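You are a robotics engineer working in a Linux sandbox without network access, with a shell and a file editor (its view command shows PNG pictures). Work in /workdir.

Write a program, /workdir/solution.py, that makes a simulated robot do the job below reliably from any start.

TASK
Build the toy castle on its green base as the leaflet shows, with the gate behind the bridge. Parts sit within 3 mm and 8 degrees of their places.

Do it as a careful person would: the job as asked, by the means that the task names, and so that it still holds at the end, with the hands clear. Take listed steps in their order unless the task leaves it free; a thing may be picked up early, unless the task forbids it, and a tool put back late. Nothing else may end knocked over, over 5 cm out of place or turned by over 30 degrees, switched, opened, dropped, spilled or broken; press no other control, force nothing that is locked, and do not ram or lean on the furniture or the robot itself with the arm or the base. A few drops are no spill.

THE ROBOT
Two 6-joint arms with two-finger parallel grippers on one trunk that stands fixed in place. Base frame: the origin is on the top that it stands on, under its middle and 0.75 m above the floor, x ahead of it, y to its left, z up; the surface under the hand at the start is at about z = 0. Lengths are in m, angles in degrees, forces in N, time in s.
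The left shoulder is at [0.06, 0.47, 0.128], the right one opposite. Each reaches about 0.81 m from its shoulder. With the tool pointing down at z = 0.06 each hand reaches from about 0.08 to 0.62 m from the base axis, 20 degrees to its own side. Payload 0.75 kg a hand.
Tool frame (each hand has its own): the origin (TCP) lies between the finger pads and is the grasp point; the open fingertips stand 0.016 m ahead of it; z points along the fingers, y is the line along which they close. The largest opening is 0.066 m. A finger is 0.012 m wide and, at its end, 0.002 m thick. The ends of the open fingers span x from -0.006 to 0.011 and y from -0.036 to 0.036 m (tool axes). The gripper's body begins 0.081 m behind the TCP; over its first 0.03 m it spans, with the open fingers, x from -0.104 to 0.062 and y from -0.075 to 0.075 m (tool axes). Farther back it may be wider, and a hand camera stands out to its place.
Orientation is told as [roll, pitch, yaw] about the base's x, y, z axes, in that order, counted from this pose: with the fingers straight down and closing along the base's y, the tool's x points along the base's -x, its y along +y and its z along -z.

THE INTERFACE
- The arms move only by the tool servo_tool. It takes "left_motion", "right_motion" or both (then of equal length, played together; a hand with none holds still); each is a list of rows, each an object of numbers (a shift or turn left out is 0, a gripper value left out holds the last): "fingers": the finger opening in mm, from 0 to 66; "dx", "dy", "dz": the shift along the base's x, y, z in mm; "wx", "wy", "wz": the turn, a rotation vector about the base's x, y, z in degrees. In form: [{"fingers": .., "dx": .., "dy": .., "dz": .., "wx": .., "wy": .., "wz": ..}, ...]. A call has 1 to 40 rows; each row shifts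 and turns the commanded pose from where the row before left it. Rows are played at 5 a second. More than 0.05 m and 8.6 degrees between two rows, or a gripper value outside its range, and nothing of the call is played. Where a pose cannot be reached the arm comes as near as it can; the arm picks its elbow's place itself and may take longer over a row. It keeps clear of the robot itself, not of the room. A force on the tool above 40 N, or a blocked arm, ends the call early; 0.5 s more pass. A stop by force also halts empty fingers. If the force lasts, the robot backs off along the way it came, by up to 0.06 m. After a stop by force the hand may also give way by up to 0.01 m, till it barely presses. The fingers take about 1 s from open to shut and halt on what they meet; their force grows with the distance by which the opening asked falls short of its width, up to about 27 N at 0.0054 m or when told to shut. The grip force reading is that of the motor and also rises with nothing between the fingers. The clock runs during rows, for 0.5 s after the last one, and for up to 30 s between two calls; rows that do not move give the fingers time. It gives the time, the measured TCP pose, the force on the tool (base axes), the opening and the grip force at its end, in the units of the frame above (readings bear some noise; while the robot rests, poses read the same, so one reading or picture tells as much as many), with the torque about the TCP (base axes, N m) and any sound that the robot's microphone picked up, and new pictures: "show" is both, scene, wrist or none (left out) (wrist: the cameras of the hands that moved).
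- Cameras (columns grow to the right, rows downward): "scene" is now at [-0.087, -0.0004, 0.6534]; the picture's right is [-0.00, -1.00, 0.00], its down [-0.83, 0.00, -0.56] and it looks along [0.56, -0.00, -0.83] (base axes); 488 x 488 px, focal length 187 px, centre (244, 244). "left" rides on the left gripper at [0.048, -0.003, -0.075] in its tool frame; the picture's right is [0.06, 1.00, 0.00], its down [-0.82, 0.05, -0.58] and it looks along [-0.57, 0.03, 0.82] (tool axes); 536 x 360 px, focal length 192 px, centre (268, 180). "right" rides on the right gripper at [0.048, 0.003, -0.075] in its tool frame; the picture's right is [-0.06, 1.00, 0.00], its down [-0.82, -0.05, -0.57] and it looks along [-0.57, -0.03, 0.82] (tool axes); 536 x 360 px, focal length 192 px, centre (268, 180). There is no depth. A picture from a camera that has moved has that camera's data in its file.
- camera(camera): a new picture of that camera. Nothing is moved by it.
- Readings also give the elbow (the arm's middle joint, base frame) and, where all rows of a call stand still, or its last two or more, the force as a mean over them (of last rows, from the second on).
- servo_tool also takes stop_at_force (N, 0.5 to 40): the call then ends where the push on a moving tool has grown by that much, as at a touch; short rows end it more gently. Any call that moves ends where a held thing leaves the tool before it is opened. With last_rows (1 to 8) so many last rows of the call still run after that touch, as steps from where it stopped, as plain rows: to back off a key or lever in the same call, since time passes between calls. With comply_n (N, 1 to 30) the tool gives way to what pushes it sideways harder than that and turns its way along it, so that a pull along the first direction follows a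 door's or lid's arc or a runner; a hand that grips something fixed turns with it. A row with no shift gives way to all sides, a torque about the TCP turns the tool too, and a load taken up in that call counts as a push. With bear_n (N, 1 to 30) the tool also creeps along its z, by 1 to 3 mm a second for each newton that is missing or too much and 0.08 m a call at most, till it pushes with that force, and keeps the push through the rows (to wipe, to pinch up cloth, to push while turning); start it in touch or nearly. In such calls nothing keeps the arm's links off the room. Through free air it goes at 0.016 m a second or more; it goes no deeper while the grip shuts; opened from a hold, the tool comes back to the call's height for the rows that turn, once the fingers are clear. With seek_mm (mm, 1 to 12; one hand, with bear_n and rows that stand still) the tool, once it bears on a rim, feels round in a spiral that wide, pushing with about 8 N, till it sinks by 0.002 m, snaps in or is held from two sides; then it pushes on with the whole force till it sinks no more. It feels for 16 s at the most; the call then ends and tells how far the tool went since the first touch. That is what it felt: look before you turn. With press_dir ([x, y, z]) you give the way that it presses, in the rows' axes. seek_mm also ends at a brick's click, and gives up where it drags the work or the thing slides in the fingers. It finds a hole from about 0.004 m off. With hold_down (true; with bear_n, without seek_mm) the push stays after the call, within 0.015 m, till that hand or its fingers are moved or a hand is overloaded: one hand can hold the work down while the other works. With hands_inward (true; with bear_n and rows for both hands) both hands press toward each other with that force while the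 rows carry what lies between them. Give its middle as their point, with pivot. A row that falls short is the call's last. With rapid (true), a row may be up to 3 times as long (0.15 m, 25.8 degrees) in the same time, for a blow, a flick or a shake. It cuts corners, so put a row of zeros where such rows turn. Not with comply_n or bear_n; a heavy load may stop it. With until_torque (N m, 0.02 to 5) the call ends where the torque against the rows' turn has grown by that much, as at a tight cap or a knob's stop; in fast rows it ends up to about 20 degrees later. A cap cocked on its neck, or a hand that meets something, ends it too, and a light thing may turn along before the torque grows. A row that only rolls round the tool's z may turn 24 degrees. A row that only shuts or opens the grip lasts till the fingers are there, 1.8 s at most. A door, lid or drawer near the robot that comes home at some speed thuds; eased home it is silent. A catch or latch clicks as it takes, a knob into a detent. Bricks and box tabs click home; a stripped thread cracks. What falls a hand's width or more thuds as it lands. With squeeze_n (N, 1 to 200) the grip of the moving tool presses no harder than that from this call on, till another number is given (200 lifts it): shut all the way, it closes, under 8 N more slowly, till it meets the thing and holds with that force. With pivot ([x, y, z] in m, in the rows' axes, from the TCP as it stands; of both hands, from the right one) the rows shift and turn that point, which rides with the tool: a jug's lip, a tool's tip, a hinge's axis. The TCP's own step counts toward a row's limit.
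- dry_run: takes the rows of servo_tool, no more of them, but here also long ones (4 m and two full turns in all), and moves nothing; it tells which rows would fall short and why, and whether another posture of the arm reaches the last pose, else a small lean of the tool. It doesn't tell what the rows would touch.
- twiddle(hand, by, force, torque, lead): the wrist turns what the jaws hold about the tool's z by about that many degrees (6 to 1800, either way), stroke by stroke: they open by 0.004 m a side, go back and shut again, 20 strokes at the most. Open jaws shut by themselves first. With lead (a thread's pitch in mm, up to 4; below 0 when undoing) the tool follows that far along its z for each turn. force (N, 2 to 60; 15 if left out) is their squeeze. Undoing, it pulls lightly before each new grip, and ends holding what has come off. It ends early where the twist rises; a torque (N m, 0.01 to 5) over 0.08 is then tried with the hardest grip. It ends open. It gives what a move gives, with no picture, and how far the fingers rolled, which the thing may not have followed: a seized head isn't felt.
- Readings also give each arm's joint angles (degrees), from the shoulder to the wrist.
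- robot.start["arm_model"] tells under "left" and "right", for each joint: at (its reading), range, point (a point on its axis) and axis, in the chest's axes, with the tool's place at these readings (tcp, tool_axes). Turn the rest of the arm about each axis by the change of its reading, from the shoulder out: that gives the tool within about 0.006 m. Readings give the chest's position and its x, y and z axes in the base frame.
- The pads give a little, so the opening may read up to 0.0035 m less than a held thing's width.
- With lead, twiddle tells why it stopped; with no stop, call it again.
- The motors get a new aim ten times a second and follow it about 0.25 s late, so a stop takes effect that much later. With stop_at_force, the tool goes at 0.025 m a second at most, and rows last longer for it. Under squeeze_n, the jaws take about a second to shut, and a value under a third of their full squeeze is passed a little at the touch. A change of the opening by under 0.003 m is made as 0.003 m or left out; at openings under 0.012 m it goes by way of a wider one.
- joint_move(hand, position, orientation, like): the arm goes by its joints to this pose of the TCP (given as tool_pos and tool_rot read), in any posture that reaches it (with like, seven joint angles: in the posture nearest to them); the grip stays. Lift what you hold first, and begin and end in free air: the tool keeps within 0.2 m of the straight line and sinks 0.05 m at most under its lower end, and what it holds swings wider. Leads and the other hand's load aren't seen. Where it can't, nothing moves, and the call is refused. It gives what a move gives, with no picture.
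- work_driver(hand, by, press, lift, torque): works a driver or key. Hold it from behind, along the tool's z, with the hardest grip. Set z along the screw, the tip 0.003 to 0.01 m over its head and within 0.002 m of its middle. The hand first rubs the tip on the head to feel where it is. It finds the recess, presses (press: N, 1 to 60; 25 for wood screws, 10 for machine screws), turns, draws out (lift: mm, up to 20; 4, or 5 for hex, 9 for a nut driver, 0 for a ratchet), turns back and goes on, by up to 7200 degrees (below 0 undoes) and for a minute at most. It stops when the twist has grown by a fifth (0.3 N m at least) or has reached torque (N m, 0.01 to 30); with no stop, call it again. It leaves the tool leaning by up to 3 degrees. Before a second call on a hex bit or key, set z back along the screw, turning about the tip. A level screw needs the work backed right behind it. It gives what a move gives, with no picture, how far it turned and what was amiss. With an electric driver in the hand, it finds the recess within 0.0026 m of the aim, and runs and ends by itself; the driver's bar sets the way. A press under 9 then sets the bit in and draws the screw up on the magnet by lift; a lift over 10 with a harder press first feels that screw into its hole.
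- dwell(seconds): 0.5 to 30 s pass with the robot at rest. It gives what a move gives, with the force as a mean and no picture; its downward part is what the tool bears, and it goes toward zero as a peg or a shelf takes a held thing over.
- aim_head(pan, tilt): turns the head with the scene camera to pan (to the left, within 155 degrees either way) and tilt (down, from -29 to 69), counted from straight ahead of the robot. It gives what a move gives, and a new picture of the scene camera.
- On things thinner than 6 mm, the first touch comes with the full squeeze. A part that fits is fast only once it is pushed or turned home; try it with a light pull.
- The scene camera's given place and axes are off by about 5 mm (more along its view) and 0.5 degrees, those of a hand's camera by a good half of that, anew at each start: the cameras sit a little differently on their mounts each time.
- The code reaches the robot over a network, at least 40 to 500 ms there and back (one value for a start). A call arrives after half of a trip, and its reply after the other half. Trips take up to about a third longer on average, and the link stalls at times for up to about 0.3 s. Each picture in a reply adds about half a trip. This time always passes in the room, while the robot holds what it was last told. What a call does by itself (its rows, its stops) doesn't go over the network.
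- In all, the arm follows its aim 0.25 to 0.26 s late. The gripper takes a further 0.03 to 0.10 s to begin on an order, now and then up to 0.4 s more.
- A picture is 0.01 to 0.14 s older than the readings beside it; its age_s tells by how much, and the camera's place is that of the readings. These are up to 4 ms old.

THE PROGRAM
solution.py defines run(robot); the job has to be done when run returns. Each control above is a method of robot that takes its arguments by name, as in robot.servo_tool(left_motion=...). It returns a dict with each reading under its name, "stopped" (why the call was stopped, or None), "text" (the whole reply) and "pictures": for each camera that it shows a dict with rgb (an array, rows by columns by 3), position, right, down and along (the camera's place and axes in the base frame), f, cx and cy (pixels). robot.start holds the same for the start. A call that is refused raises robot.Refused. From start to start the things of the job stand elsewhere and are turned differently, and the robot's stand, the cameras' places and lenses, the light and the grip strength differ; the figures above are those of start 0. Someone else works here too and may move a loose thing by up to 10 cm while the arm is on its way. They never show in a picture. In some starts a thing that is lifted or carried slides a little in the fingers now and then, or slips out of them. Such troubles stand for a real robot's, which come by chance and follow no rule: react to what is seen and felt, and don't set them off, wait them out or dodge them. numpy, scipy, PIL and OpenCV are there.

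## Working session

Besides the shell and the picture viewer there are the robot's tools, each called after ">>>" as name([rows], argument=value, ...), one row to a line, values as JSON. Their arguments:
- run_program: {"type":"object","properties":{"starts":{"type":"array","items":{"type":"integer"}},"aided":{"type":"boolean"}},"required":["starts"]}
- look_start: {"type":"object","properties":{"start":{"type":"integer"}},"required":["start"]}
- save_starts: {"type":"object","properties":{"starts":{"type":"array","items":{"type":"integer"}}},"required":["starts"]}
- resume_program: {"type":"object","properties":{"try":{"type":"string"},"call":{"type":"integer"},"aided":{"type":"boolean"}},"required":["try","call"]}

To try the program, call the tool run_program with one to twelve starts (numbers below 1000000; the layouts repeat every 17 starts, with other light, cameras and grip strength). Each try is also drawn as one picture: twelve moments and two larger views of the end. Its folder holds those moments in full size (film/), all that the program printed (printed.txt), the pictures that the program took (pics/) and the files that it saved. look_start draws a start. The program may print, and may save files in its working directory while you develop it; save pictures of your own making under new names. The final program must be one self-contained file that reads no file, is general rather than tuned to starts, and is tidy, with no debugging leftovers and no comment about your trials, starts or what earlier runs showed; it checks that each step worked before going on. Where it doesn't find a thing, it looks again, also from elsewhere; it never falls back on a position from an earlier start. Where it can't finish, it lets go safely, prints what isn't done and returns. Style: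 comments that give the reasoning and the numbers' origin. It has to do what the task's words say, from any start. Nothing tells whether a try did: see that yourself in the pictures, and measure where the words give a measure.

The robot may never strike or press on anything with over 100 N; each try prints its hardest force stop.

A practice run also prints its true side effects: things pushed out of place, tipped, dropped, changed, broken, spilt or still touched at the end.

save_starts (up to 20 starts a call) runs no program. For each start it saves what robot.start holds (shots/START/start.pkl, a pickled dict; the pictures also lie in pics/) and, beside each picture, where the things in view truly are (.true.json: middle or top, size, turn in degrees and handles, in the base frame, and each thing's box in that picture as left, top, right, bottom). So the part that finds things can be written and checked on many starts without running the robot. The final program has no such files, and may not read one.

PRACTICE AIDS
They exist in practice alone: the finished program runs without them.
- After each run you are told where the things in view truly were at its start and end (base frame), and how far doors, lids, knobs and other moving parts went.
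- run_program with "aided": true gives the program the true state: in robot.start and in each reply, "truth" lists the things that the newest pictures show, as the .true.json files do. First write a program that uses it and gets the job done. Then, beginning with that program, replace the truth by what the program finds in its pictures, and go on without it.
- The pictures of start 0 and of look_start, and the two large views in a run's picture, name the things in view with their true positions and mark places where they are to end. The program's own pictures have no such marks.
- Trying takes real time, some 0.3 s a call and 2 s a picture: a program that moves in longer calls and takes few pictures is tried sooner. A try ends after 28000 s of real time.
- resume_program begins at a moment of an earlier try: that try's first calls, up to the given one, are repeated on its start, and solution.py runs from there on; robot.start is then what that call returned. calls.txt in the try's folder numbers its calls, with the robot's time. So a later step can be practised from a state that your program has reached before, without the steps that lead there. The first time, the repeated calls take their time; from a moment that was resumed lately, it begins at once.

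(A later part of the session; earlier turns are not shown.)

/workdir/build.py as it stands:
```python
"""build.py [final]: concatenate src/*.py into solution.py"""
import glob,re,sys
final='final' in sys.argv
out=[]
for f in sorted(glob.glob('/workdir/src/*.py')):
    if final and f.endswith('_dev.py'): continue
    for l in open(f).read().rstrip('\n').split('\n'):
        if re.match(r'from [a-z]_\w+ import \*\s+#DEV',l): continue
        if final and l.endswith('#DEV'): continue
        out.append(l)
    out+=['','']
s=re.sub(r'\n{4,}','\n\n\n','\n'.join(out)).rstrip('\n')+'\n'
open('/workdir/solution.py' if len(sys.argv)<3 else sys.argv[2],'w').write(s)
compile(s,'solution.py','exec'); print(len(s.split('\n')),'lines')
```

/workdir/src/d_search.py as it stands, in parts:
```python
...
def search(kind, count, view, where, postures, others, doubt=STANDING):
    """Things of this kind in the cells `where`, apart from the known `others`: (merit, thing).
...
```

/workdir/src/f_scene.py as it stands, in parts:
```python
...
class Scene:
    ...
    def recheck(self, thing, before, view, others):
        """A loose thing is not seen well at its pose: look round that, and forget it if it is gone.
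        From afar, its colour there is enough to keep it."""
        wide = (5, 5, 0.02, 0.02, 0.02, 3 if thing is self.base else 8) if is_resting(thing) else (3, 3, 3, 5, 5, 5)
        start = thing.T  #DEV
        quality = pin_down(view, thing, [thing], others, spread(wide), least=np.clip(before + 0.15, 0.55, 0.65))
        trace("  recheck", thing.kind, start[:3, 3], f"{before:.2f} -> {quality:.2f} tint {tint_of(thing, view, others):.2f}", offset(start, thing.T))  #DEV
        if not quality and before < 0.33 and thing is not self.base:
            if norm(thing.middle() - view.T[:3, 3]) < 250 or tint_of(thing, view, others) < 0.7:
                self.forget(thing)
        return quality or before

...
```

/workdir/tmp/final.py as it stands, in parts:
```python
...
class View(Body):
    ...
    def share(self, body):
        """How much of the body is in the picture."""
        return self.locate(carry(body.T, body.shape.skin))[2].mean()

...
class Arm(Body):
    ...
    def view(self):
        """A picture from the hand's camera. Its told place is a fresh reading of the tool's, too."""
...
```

View /workdir/tmp/a.png

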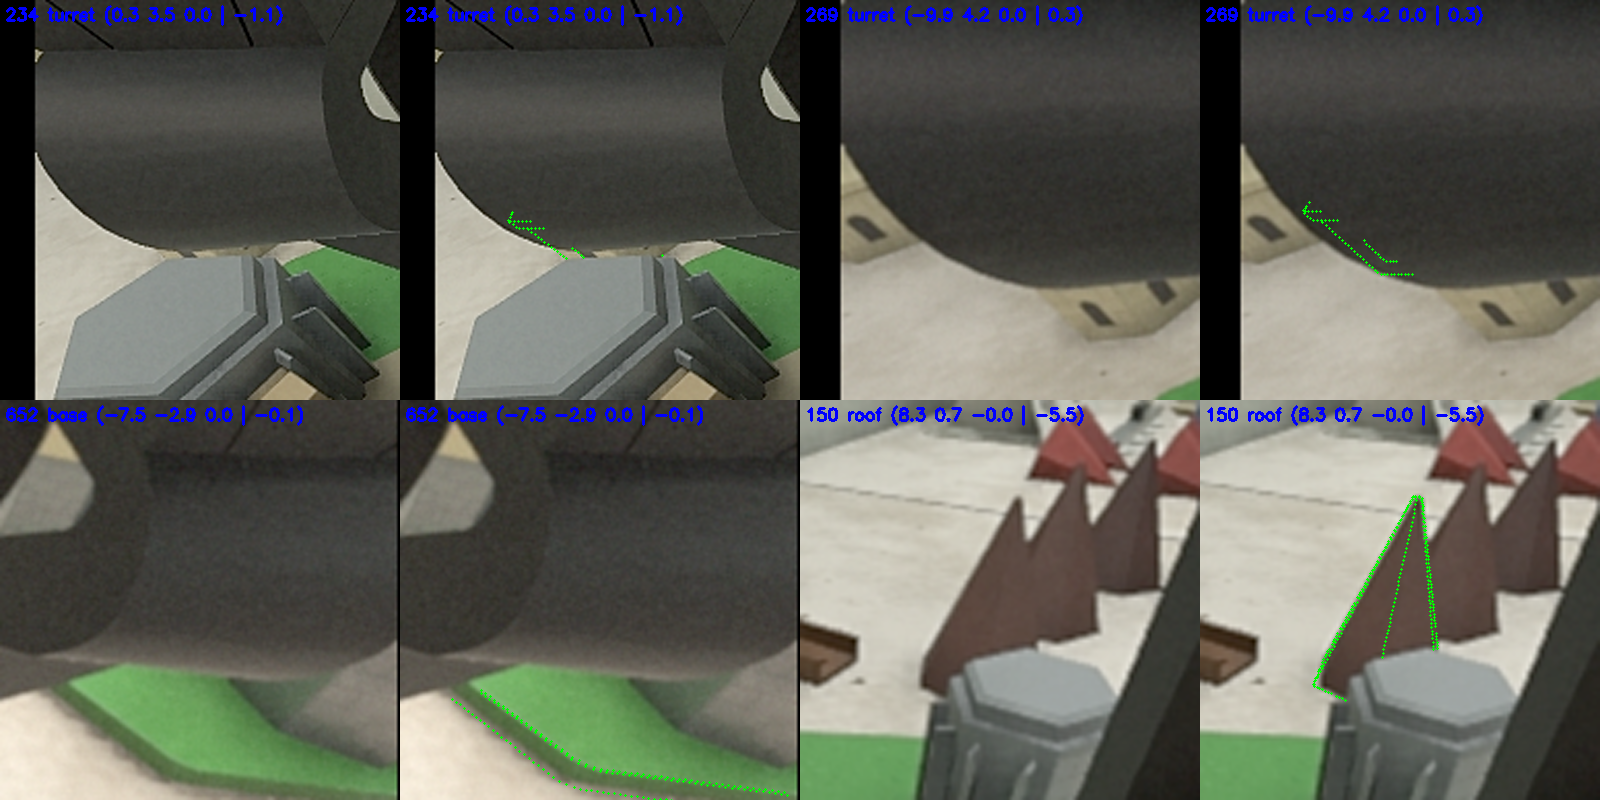

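```bash
cd /workdir && python - <<'EOF'
p='src/f_scene.py'; s=open(p).read()
old='''        if not quality and before < 0.33 and thing is not self.base:
'''
new='''        if not quality and before < 0.33 and thing is not self.base and view.share(thing) > 0.3:
'''
assert old in s
s=s.replace(old,new)
old='''        From afar, its colour there is enough to keep it."""'''
new='''        From afar, its colour there is enough to keep it, and a sliver beside the fingers proves nothing."""'''
assert old in s
s=s.replace(old,new)
open(p,'w').write(s)
EOF
echo 'dict(places=[11], r=(0,200), z=90, p=0.3, patience=10)' > drop.txt; python build.py
```

```text
2433 lines
```

>>> run_program(starts=[130,131,132,133,134], aided=true)

```text
start 130: the program ran to its end; ended at 894 s after 649 calls; force stops 0; side effects: none; picture: runs/041_start130/film.png
truly, at the start (base frame, m): castle base middle [0.352, 0.013, 0.013], turned -90.0 degrees; grey tower middle [0.164, 0.116, 0.035], turned -65.0 degrees; cream turret middle [0.291, 0.215, 0.035], turned -61.0 degrees; brown roof middle [0.318, -0.212, 0.05], turned -55.0 degrees; grey tower middle [0.174, 0.275, 0.035], turned 50.0 degrees; cream turret middle [0.334, 0.316, 0.035], turned -103.0 degrees; brown roof middle [0.323, -0.332, 0.05], turned -60.0 degrees; grey tower middle [0.251, 0.438, 0.035], turned 147.0 degrees; cream turret middle [0.367, 0.421, 0.035], turned -79.0 degrees; brown roof middle [0.43, -0.465, 0.05], turned -32.0 degrees; beige gate middle [0.127, -0.137, 0.029], turned -56.0 degrees; grey battlement middle [0.224, -0.242, 0.029], turned -72.0 degrees; grey battlement middle [0.176, -0.357, 0.029], turned -68.0 degrees; white keep middle [0.419, 0.219, 0.07], turned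 -108.0 degrees; brown bridge middle [0.466, -0.183, 0.009], turned -117.0 degrees; leaflet middle [0.626, -0.022, 0.133], turned -91.0 degrees
truly, at the end (base frame, m): castle base middle [0.353, 0.012, 0.013], turned -90.0 degrees; grey tower middle [0.312, 0.082, 0.047], turned -90.0 degrees; cream turret middle [0.31, -0.062, 0.109], turned -89.0 degrees; brown roof middle [0.436, 0.013, 0.169], turned -120.0 degrees; grey tower middle [0.434, 0.013, 0.047], turned 150.0 degrees; cream turret middle [0.311, 0.086, 0.109], turned -90.0 degrees; brown roof middle [0.311, -0.063, 0.169], turned -120.0 degrees; grey tower middle [0.313, -0.058, 0.047], turned 31.0 degrees; cream turret middle [0.437, 0.013, 0.109], turned -90.0 degrees; brown roof middle [0.311, 0.086, 0.169], turned -60.0 degrees; beige gate middle [0.31, 0.013, 0.041], turned -90.0 degrees; grey battlement middle [0.374, -0.023, 0.041], turned -150.0 degrees; grey battlement middle [0.374, 0.05, 0.041], turned -30.0 degrees; white keep middle [0.353, 0.012, 0.082], turned -90.0 degrees; red flag middle [0.353, 0.003, 0.175], turned -89.0 degrees; brown bridge middle [0.272, 0.013, 0.021], turned -90.0 degrees
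Trouble: test drop.
The castle is built.

start 131: the program ran to its end; ended at 1081 s after 649 calls; force stops 0; side effects: none; picture: runs/041_start131/film.png
truly, at the start (base frame, m): castle base middle [0.312, 0.013, 0.013], turned -92.0 degrees; grey tower middle [0.233, 0.217, 0.035], turned -94.0 degrees; cream turret middle [0.346, 0.221, 0.035], turned -101.0 degrees; brown roof middle [0.306, -0.211, 0.05], turned -49.0 degrees; grey tower middle [0.13, 0.295, 0.035], turned 12.0 degrees; cream turret middle [0.353, 0.309, 0.035], turned -113.0 degrees; brown roof middle [0.447, -0.33, 0.05], turned -38.0 degrees; grey tower middle [0.25, 0.321, 0.035], turned -178.0 degrees; cream turret middle [0.47, 0.383, 0.035], turned -53.0 degrees; brown roof middle [0.366, -0.452, 0.05], turned -34.0 degrees; beige gate middle [0.108, -0.109, 0.029], turned -126.0 degrees; grey battlement middle [0.173, -0.215, 0.029], turned -116.0 degrees; grey battlement middle [0.233, -0.421, 0.029], turned -58.0 degrees; white keep middle [0.46, 0.205, 0.07], turned -94.0 degrees; red flag middle [0.489, 0.278, 0.035], turned -98.0 degrees; brown bridge middle [0.414, -0.21, 0.009], turned -111.0 degrees
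truly, at the end (base frame, m): castle base middle [0.312, 0.011, 0.013], turned -91.0 degrees; grey tower middle [0.273, 0.082, 0.047], turned -91.0 degrees; cream turret middle [0.268, -0.063, 0.109], turned -151.0 degrees; brown roof middle [0.271, 0.085, 0.169], turned -121.0 degrees; grey tower middle [0.394, 0.009, 0.047], turned 149.0 degrees; cream turret middle [0.398, 0.009, 0.109], turned -91.0 degrees; brown roof middle [0.397, 0.009, 0.169], turned -62.0 degrees; grey tower middle [0.27, -0.059, 0.047], turned 29.0 degrees; cream turret middle [0.272, 0.085, 0.109], turned -151.0 degrees; brown roof middle [0.268, -0.062, 0.169], turned -61.0 degrees; beige gate middle [0.27, 0.013, 0.041], turned -91.0 degrees; grey battlement middle [0.332, -0.028, 0.041], turned -151.0 degrees; grey battlement middle [0.335, 0.047, 0.041], turned -32.0 degrees; white keep middle [0.312, 0.011, 0.082], turned -151.0 degrees; red flag middle [0.312, 0.001, 0.175], turned -90.0 degrees; brown bridge middle [0.232, 0.013, 0.021], turned -91.0 degrees
Trouble: the tower is not where the fingers are to shut.
Trouble: test drop.
The castle is built.

start 132: the program ran to its end; ended at 571 s after 352 calls; force stops 0; side effects: none; picture: runs/041_start132/film.png
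truly, at the start (base frame, m): castle base middle [0.363, 0.015, 0.013], turned -89.0 degrees; grey tower middle [0.177, 0.192, 0.035], turned -85.0 degrees; cream turret middle [0.283, 0.212, 0.035], turned -95.0 degrees; brown roof middle [0.35, -0.204, 0.05], turned -77.0 degrees; grey tower middle [0.144, 0.306, 0.035], turned -5.0 degrees; cream turret middle [0.301, 0.334, 0.035], turned -92.0 degrees; brown roof middle [0.333, -0.328, 0.05], turned -74.0 degrees; grey tower middle [0.207, 0.436, 0.035], turned 143.0 degrees; cream turret middle [0.432, 0.444, 0.035], turned -100.0 degrees; brown roof middle [0.305, -0.458, 0.05], turned -64.0 degrees; beige gate middle [0.169, -0.144, 0.029], turned -117.0 degrees; grey battlement middle [0.119, -0.296, 0.029], turned -73.0 degrees; grey battlement middle [0.176, -0.345, 0.029], turned -89.0 degrees; white keep middle [0.479, 0.222, 0.07], turned -117.0 degrees; red flag middle [0.375, 0.274, 0.035], turned -98.0 degrees; brown bridge middle [0.472, -0.208, 0.009], turned -101.0 degrees
truly, at the end (base frame, m): castle base middle [0.363, 0.015, 0.013], turned -89.0 degrees; grey tower middle [0.321, 0.085, 0.047], turned -88.0 degrees; cream turret middle [0.283, 0.212, 0.035], turned -95.0 degrees; brown roof middle [0.35, -0.204, 0.05], turned -77.0 degrees; grey tower middle [0.445, 0.016, 0.047], turned 151.0 degrees; cream turret middle [0.301, 0.334, 0.035], turned -92.0 degrees; brown roof middle [0.333, -0.328, 0.05], turned -74.0 degrees; grey tower middle [0.324, -0.057, 0.047], turned 30.0 degrees; cream turret middle [0.432, 0.444, 0.035], turned -100.0 degrees; brown roof middle [0.305, -0.458, 0.05], turned -64.0 degrees; beige gate middle [0.322, 0.015, 0.041], turned -89.0 degrees;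 grey battlement middle [0.385, -0.022, 0.041], turned -148.0 degrees; grey battlement middle [0.176, -0.345, 0.029], turned -89.0 degrees; white keep middle [0.479, 0.222, 0.07], turned -117.0 degrees; red flag middle [0.375, 0.274, 0.035], turned -98.0 degrees; brown bridge middle [0.472, -0.208, 0.009], turned -101.0 degrees
Trouble: no way is found to take a battlement.
Trouble: no way is found to take a battlement.
Trouble: no way is found to take a battlement.
Trouble: no way is found to take a battlement.
Trouble: no way is found to take a battlement.
Trouble: no way is found to take a battlement.
Trouble: no way is found to take a battlement.
Trouble: no way is found to take a battlement.
Trouble: no way is found to take a battlement.
Trouble: no way is found to take a battlement.
Trouble: no way is found to take a battlement.
Not done: battlement, keep, bridge, turret, turret, turret, flag, roof, roof, roof

start 133: the program ran to its end; ended at 1233 s after 762 calls; force stops 0; side effects: none; picture: runs/041_start133/film.png
truly, at the start (base frame, m): castle base middle [0.352, 0.008, 0.013], turned -91.0 degrees; grey tower middle [0.143, 0.133, 0.035], turned -65.0 degrees; cream turret middle [0.273, 0.213, 0.035], turned -109.0 degrees; brown roof middle [0.323, -0.22, 0.05], turned -60.0 degrees; grey tower middle [0.14, 0.247, 0.035], turned 49.0 degrees; cream turret middle [0.331, 0.313, 0.035], turned -64.0 degrees; brown roof middle [0.323, -0.332, 0.05], turned -60.0 degrees; grey tower middle [0.139, 0.34, 0.035], turned 147.0 degrees; cream turret middle [0.246, 0.45, 0.035], turned -86.0 degrees; brown roof middle [0.314, -0.453, 0.05], turned -40.0 degrees; beige gate middle [0.161, -0.155, 0.029], turned -93.0 degrees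; grey battlement middle [0.097, -0.224, 0.029], turned -111.0 degrees; grey battlement middle [0.205, -0.458, 0.029], turned -56.0 degrees; white keep middle [0.465, 0.217, 0.07], turned -106.0 degrees; brown bridge middle [0.459, -0.195, 0.009], turned -90.0 degrees; leaflet middle [0.622, 0.029, 0.133], turned -87.0 degrees
truly, at the end (base frame, m): castle base middle [0.352, 0.008, 0.013], turned -91.0 degrees; grey tower middle [0.433, 0.006, 0.047], turned 150.0 degrees; cream turret middle [0.437, 0.005, 0.109], turned 90.0 degrees; brown roof middle [0.312, 0.081, 0.169], turned -1.0 degrees; grey tower middle [0.311, -0.062, 0.047], turned 28.0 degrees; cream turret middle [0.309, -0.065, 0.109], turned -152.0 degrees; brown roof middle [0.437, 0.005, 0.169], turned -121.0 degrees; grey tower middle [0.313, 0.079, 0.047], turned -92.0 degrees; cream turret middle [0.312, 0.082, 0.109], turned 28.0 degrees; brown roof middle [0.308, -0.066, 0.169], turned 118.0 degrees; beige gate middle [0.31, 0.009, 0.041], turned -91.0 degrees; grey battlement middle [0.373, -0.03, 0.041], turned -151.0 degrees; grey battlement middle [0.374, 0.044, 0.041], turned -32.0 degrees; white keep middle [0.352, 0.008, 0.082], turned -151.0 degrees; red flag middle [0.353, -0.001, 0.175], turned -91.0 degrees; brown bridge middle [0.272, 0.01, 0.021], turned -91.0 degrees
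Trouble: the tower is not where it was.
Trouble: the flag is not where the fingers are to shut.
Trouble: test drop.
Trouble: the roof is not where the fingers are to shut.
The castle is built.

start 134: the program ran to its end; ended at 995 s after 692 calls; force stops 0; side effects: none; picture: runs/041_start134/film.png
truly, at the start (base frame, m): castle base middle [0.33, 0.015, 0.013], turned -90.0 degrees; grey tower middle [0.238, 0.214, 0.035], turned -88.0 degrees; cream turret middle [0.354, 0.221, 0.035], turned -95.0 degrees; brown roof middle [0.321, -0.203, 0.05], turned -46.0 degrees; grey tower middle [0.16, 0.318, 0.035], turned 28.0 degrees; cream turret middle [0.296, 0.313, 0.035], turned -52.0 degrees; brown roof middle [0.335, -0.329, 0.05], turned -81.0 degrees; grey tower middle [0.231, 0.456, 0.035], turned 152.0 degrees; cream turret middle [0.401, 0.397, 0.035], turned -121.0 degrees; brown roof middle [0.335, -0.458, 0.05], turned -76.0 degrees; beige gate middle [0.166, -0.1, 0.029], turned -85.0 degrees; grey battlement middle [0.171, -0.24, 0.029], turned -113.0 degrees; grey battlement middle [0.24, -0.437, 0.029], turned -55.0 degrees; white keep middle [0.447, 0.207, 0.07], turned -95.0 degrees; red flag middle [0.408, 0.289, 0.035], turned -96.0 degrees; brown bridge middle [0.423, -0.179, 0.009], turned -95.0 degrees
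truly, at the end (base frame, m): castle base middle [0.33, 0.015, 0.013], turned -90.0 degrees; grey tower middle [0.29, 0.085, 0.047], turned -91.0 degrees; cream turret middle [0.288, 0.088, 0.109], turned 150.0 degrees; brown roof middle [0.287, 0.088, 0.169], turned 59.0 degrees; grey tower middle [0.411, 0.014, 0.047], turned 150.0 degrees; cream turret middle [0.287, -0.059, 0.109], turned -91.0 degrees; brown roof middle [0.415, 0.014, 0.169], turned 59.0 degrees; grey tower middle [0.289, -0.056, 0.047], turned 30.0 degrees; cream turret middle [0.415, 0.014, 0.109], turned -150.0 degrees; brown roof middle [0.288, -0.059, 0.169], turned -121.0 degrees; beige gate middle [0.288, 0.015, 0.041], turned -90.0 degrees; grey battlement middle [0.351, -0.022, 0.041], turned -150.0 degrees; grey battlement middle [0.352, 0.051, 0.041], turned -30.0 degrees; white keep middle [0.331, 0.014, 0.082], turned -91.0 degrees; red flag middle [0.331, 0.005, 0.175], turned -90.0 degrees; brown bridge middle [0.25, 0.016, 0.021], turned 89.0 degrees
Trouble: test drop.
Trouble: stopped in row 5 (right hand): the held thing left the tool; the commanded pose is now the measured one.
The castle is built.
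```

```bash
cd /workdir; grep -E "MOVE|TROUBLE|TEST DROP|FORGET|STUDY|recheck|SLID|barred|found|END" runs/041_start132/trace.txt | cut -c1-220 | head -70; ls runs/041_start132/snaps | tr '\n' ' '
```

```text
  12   17.4   found gate [ 169.7  -142.23   -0.  ] 63 lean 0 28 (0.7 1.8 -0.0 | -0.4)
  15   22.7   found tower [142.61 307.19   0.03] 24 lean 0 156 (2.2 2.4 0.0 | -0.7)
  15   22.7   found tower [214.95 437.69   0.01] 173 lean 0 123 (4.3 2.6 0.0 | -0.2)
  15   22.7   found tower [177.41 197.36   0.  ] -56 lean 0 71 (2.2 2.0 0.0 | -0.9)
  15   22.7   found keep [482.24 222.61   0.  ] 33 lean 0 44 (3.2 0.6 0.0 | 0.2)
  15   22.7   found turret [285.74 213.76   0.  ] -5 lean 0 43 (2.7 1.8 0.0 | -0.1)
  18   28.4   found turret [435.93 444.63   0.  ] 50 lean 0 102 (3.9 0.6 0.0 | -0.2)
  18   28.4   found flag [379.1  283.81  -0.  ] -98 lean 0 12 (2.8 0.4 -0.0 | -0.4)
  18   28.4   found battlement [595.43 202.93  -0.  ] 174 lean 0 11 (476.4 498.9 -0.0 | 67.1)
  21   33.3   found turret [304.19 335.44  -0.  ] -2 lean 0 57 (3.2 1.4 -0.0 | -0.3)
  36   62.0   found bridge [ 473.01 -207.6     0.  ] 168 lean 0 75 (1.0 0.4 0.0 | -0.5)
  39   66.6   found battlement [ 118.91 -295.37   -0.  ] 107 lean 0 115 (-0.1 0.6 -0.0 | -0.2)
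  39   66.6   found roof [ 351.52 -204.6    -0.  ] 42 lean 0 53 (1.5 -0.6 -0.0 | -1.2)
  45   75.0   found roof [ 305.22 -460.14   -0.  ] 55 lean 0 51 (0.2 -2.1 -0.0 | -0.5)
  45   75.0   found roof [ 333.28 -329.03   -0.  ] 47 lean 0 27 (0.3 -1.0 -0.0 | 0.5)
  60  103.8 MOVE tower lean 0>0 start pitch [22.52 -0.01] w 52.1 left direct cost 1.2 from [142.9  306.91   0.03] to [450.5   18.08  12.05] pitch [22.53  0.  ] grip cost 0
  84  144.4 MOVE tower lean 0>0 start pitch [15.01  0.01] w 52.1 left direct cost 4.7 from [215.06 436.98   0.01] to [323.83 -57.16  11.98] pitch [14.98 -0.03] grip cost 0
 117  200.4 MOVE tower lean 0>0 start pitch [15.   -0.01] w 52.1 left direct cost 0.4 from [177.87 197.52   0.01] to [321.2   89.62  11.95] pitch [15.05 -0.02] grip cost 0
 138  234.5   recheck battlement [595.52 202.59  -0.  ] 0.30 -> 0.72 tint 0.47 [10.74 -4.06 -0.01  0.01  0.02  6.1 ]
 144  243.8 MOVE gate lean 0>0 start pitch [ 7.5 -0. ] w 11.8 right direct cost 0.5 from [ 169.28 -142.47   -0.  ] to [323.51  16.08  11.99] pitch [ 7.5 -0. ] grip cost 0
 171  285.4 MOVE battlement lean 0>0 start pitch [ 7.51 -0.01] w 11.8 right direct cost 1.0 from [ 117.9  -295.9    -0.01] to [387.03 -21.67  12.04] pitch [ 7.5 -0. ] grip cost 0
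 196  329.2 TROUBLE no way is found to take a battlement 
 212  356.1   recheck battlement [606.38 198.9   -0.01] 0.45 -> 0.00 tint 0.45 [0. 0. 0. 0. 0. 0.]
 212  356.1 TROUBLE no way is found to take a battlement 
 227  379.1   recheck battlement [606.45 199.14  -0.01] 0.43 -> 0.00 tint 0.44 [0. 0. 0. 0. 0. 0.]
 227  379.1 TROUBLE no way is found to take a battlement 
 242  402.2   recheck battlement [606.6  199.05  -0.01] 0.47 -> 0.00 tint 0.45 [0. 0. 0. 0. 0. 0.]
 242  402.2 TROUBLE no way is found to take a battlement 
 257  425.2   recheck battlement [606.6  199.09  -0.01] 0.47 -> 0.00 tint 0.44 [0. 0. 0. 0. 0. 0.]
 257  425.2 TROUBLE no way is found to take a battlement 
 272  448.1   recheck battlement [606.68 199.02  -0.01] 0.46 -> 0.00 tint 0.44 [0. 0. 0. 0. 0. 0.]
 272  448.1 TROUBLE no way is found to take a battlement 
 287  471.0   recheck battlement [606.7  199.07  -0.01] 0.48 -> 0.00 tint 0.44 [0. 0. 0. 0. 0. 0.]
 287  471.0 TROUBLE no way is found to take a battlement 
 302  494.1   recheck battlement [606.72 199.04  -0.01] 0.46 -> 0.00 tint 0.44 [0. 0. 0. 0. 0. 0.]
 302  494.1 TROUBLE no way is found to take a battlement 
 317  517.0 TROUBLE no way is found to take a battlement 
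 332  539.8   recheck battlement [607.11 199.12  -0.01] 0.50 -> 0.00 tint 0.44 [0. 0. 0. 0. 0. 0.]
 332  539.8 TROUBLE no way is found to take a battlement 
 347  562.7 TROUBLE no way is found to take a battlement 
 352  571.2 END cpu 47.591556063
0054.pkl 0081.pkl 0114.pkl 0138.pkl 0168.pkl 0196.pkl 0212.pkl 0227.pkl 0242.pkl 0257.pkl 0272.pkl 0287.pkl 0302.pkl 0317.pkl 0332.pkl 0347.pkl 
```

View /workdir/runs/041_start132/film.png

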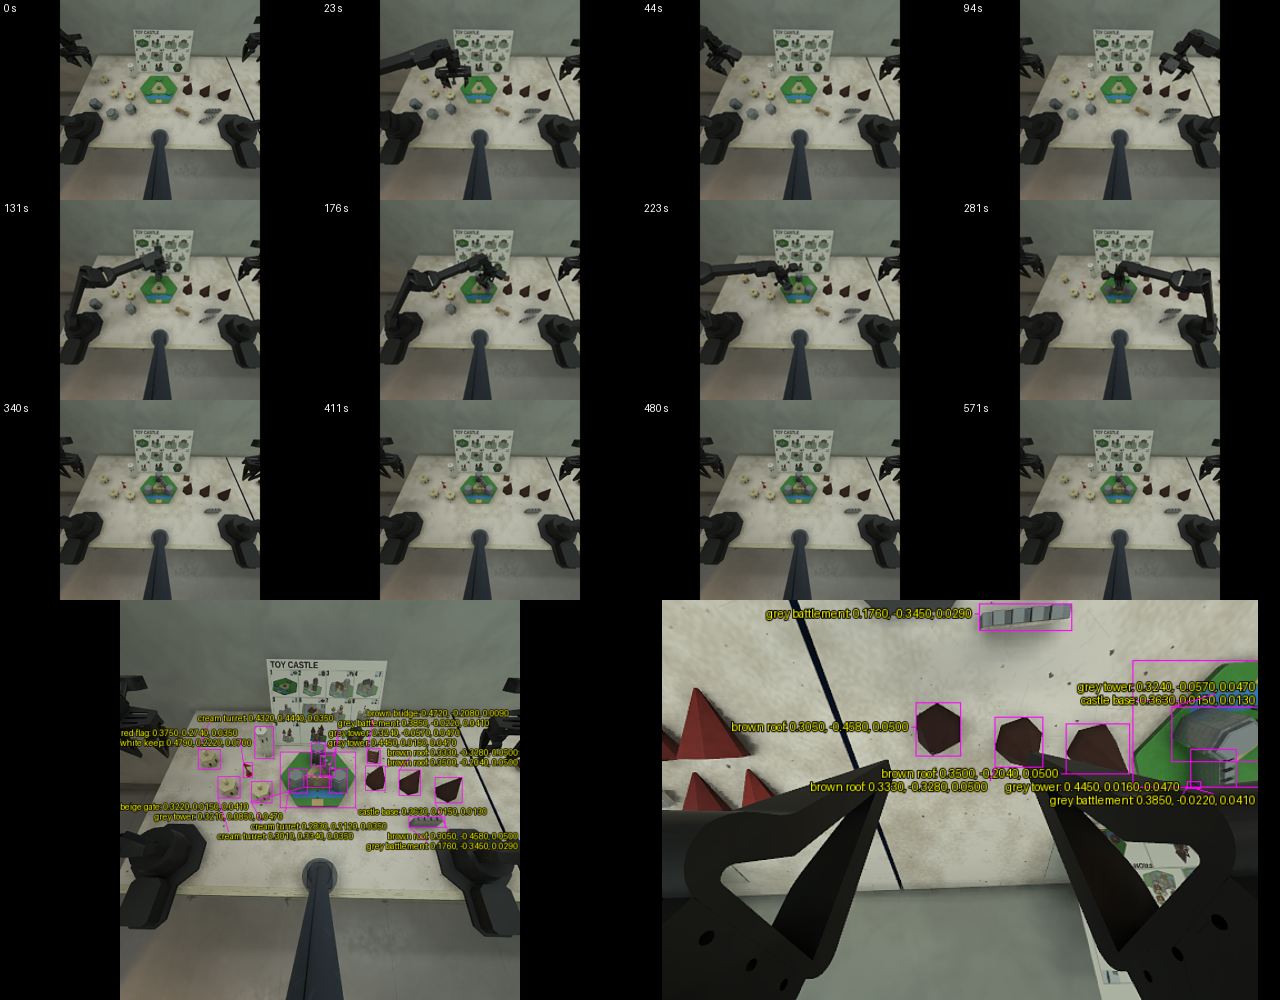

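```bash
cd /workdir/dev && python p3.py 041_start132:138 041_start132:212 2>&1 | grep -v "^end"; cd ..; cat runs/0{36,37,38,39,40,41}_*/trace.txt | grep -E " found " | awk '$1<58' | python -c "
import sys,re,collections
d=collections.defaultdict(list)
for l in sys.stdin:
    m=re.search(r'found (\w+) \[.*\] (-?\d+) lean (\d+) (-?\d+) ?(\((.*)\))?',l)
    e=m.group(6)
    bad = e and abs(float(e.split()[0]))+abs(float(e.split()[1]))>45
    d[m.group(1)].append((int(m.group(4)),'!' if bad else ''))
for k,v in d.items(): print(k,' '.join(f'{a}{b}' for a,b in sorted(v)))
"
```

```text
138 battlement 0.29594832619945055 dist 354.216437825732 share 0.3584905660377358 tint 0.4571194118923611 len 90.0 156.0
Trouble: no way is found to take a battlement.
212 battlement 0.449210623231717 dist 418.81302651635013 share 1.0 tint 0.4486665271577381 len 171.0 375.0
Trouble: no way is found to take a battlement.
keep 42 44 47 82 118 135 136 138 145 152 156 163 168 172 172 173 179 183 183 184 190 192 192 202 225 226 233 233 240
gate 26 28 34 35 37 37 38 41 42 44 47 52 55 55 56 64 64 72 79 79 80 82 85 85 85 89 101 171 174
tower 21 24 24 27 29 30 32 33 35 35 35 36 36 36 37 38 39 42 42 43 44 45 49 50 53 54 55 56 57 57 57 58 59 59 62 63 64 66 68 71 72 72 72 73 73 75 78 79 80 81 83 83 87 87 88 93 95 96 97 97 98 99 100 100 100 100 101 102 102 107 111 111 113 120 120 123 128 136 136 137 140 142 145 145 151 156 157
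turret 15 22 22 28 28 29 31 31 32 32 32 33 34 35 37 39 39 39 40 41 42 42 42 43 43 43 44 44 46 48 48 48 49 49 49 49 51 52 52 53 54 54 54 56 57 58 58 59 59 59 60 63 63 65 67 68 68 69 71 72 73 74 75 75 77 80 81 81 83 86 87 87 89 90 91 92 98 99 102 103 104 106 107 109 111 122 127
flag 9 9 10 10 12 12 12 13 13 14 15 15 16 16 16 17 18 19 19 21 21 22 22 24 31 50 61 66 89
bridge 14 15 20 21 24 27 27 32 52 52 54 57 59 65 67 70 71 71 71 71 71 73 75 75 75 75 79 97 104 105
roof 20 22 22 22 23 26 27 27 28 29 29 29 29 30 30 30 30 30 31 32 33 34 39 41 41 42 43 44 44 45 45 45 46 46 47 48 50 51 51 51 51 52 52 52 52 52 53 53 55 56 56 56 57 58 59 61 62 62 63 67 67 71 72 72 74 75 75 77 78 89 90 92 93 96 102 104 108 109 110 112 117 117 121 124 145 167 198
battlement 11! 19 25 26 26 29 37 38 44 44 45 45 46 49 50 51 52 53 54 56 60 66 66 66 67 69 69 70 70 70 75 75 76 79 80 82 82 82 85 95 96 97 98 98 101 101 105 105 106 111 112 115 116 122 125 132 141 144
```

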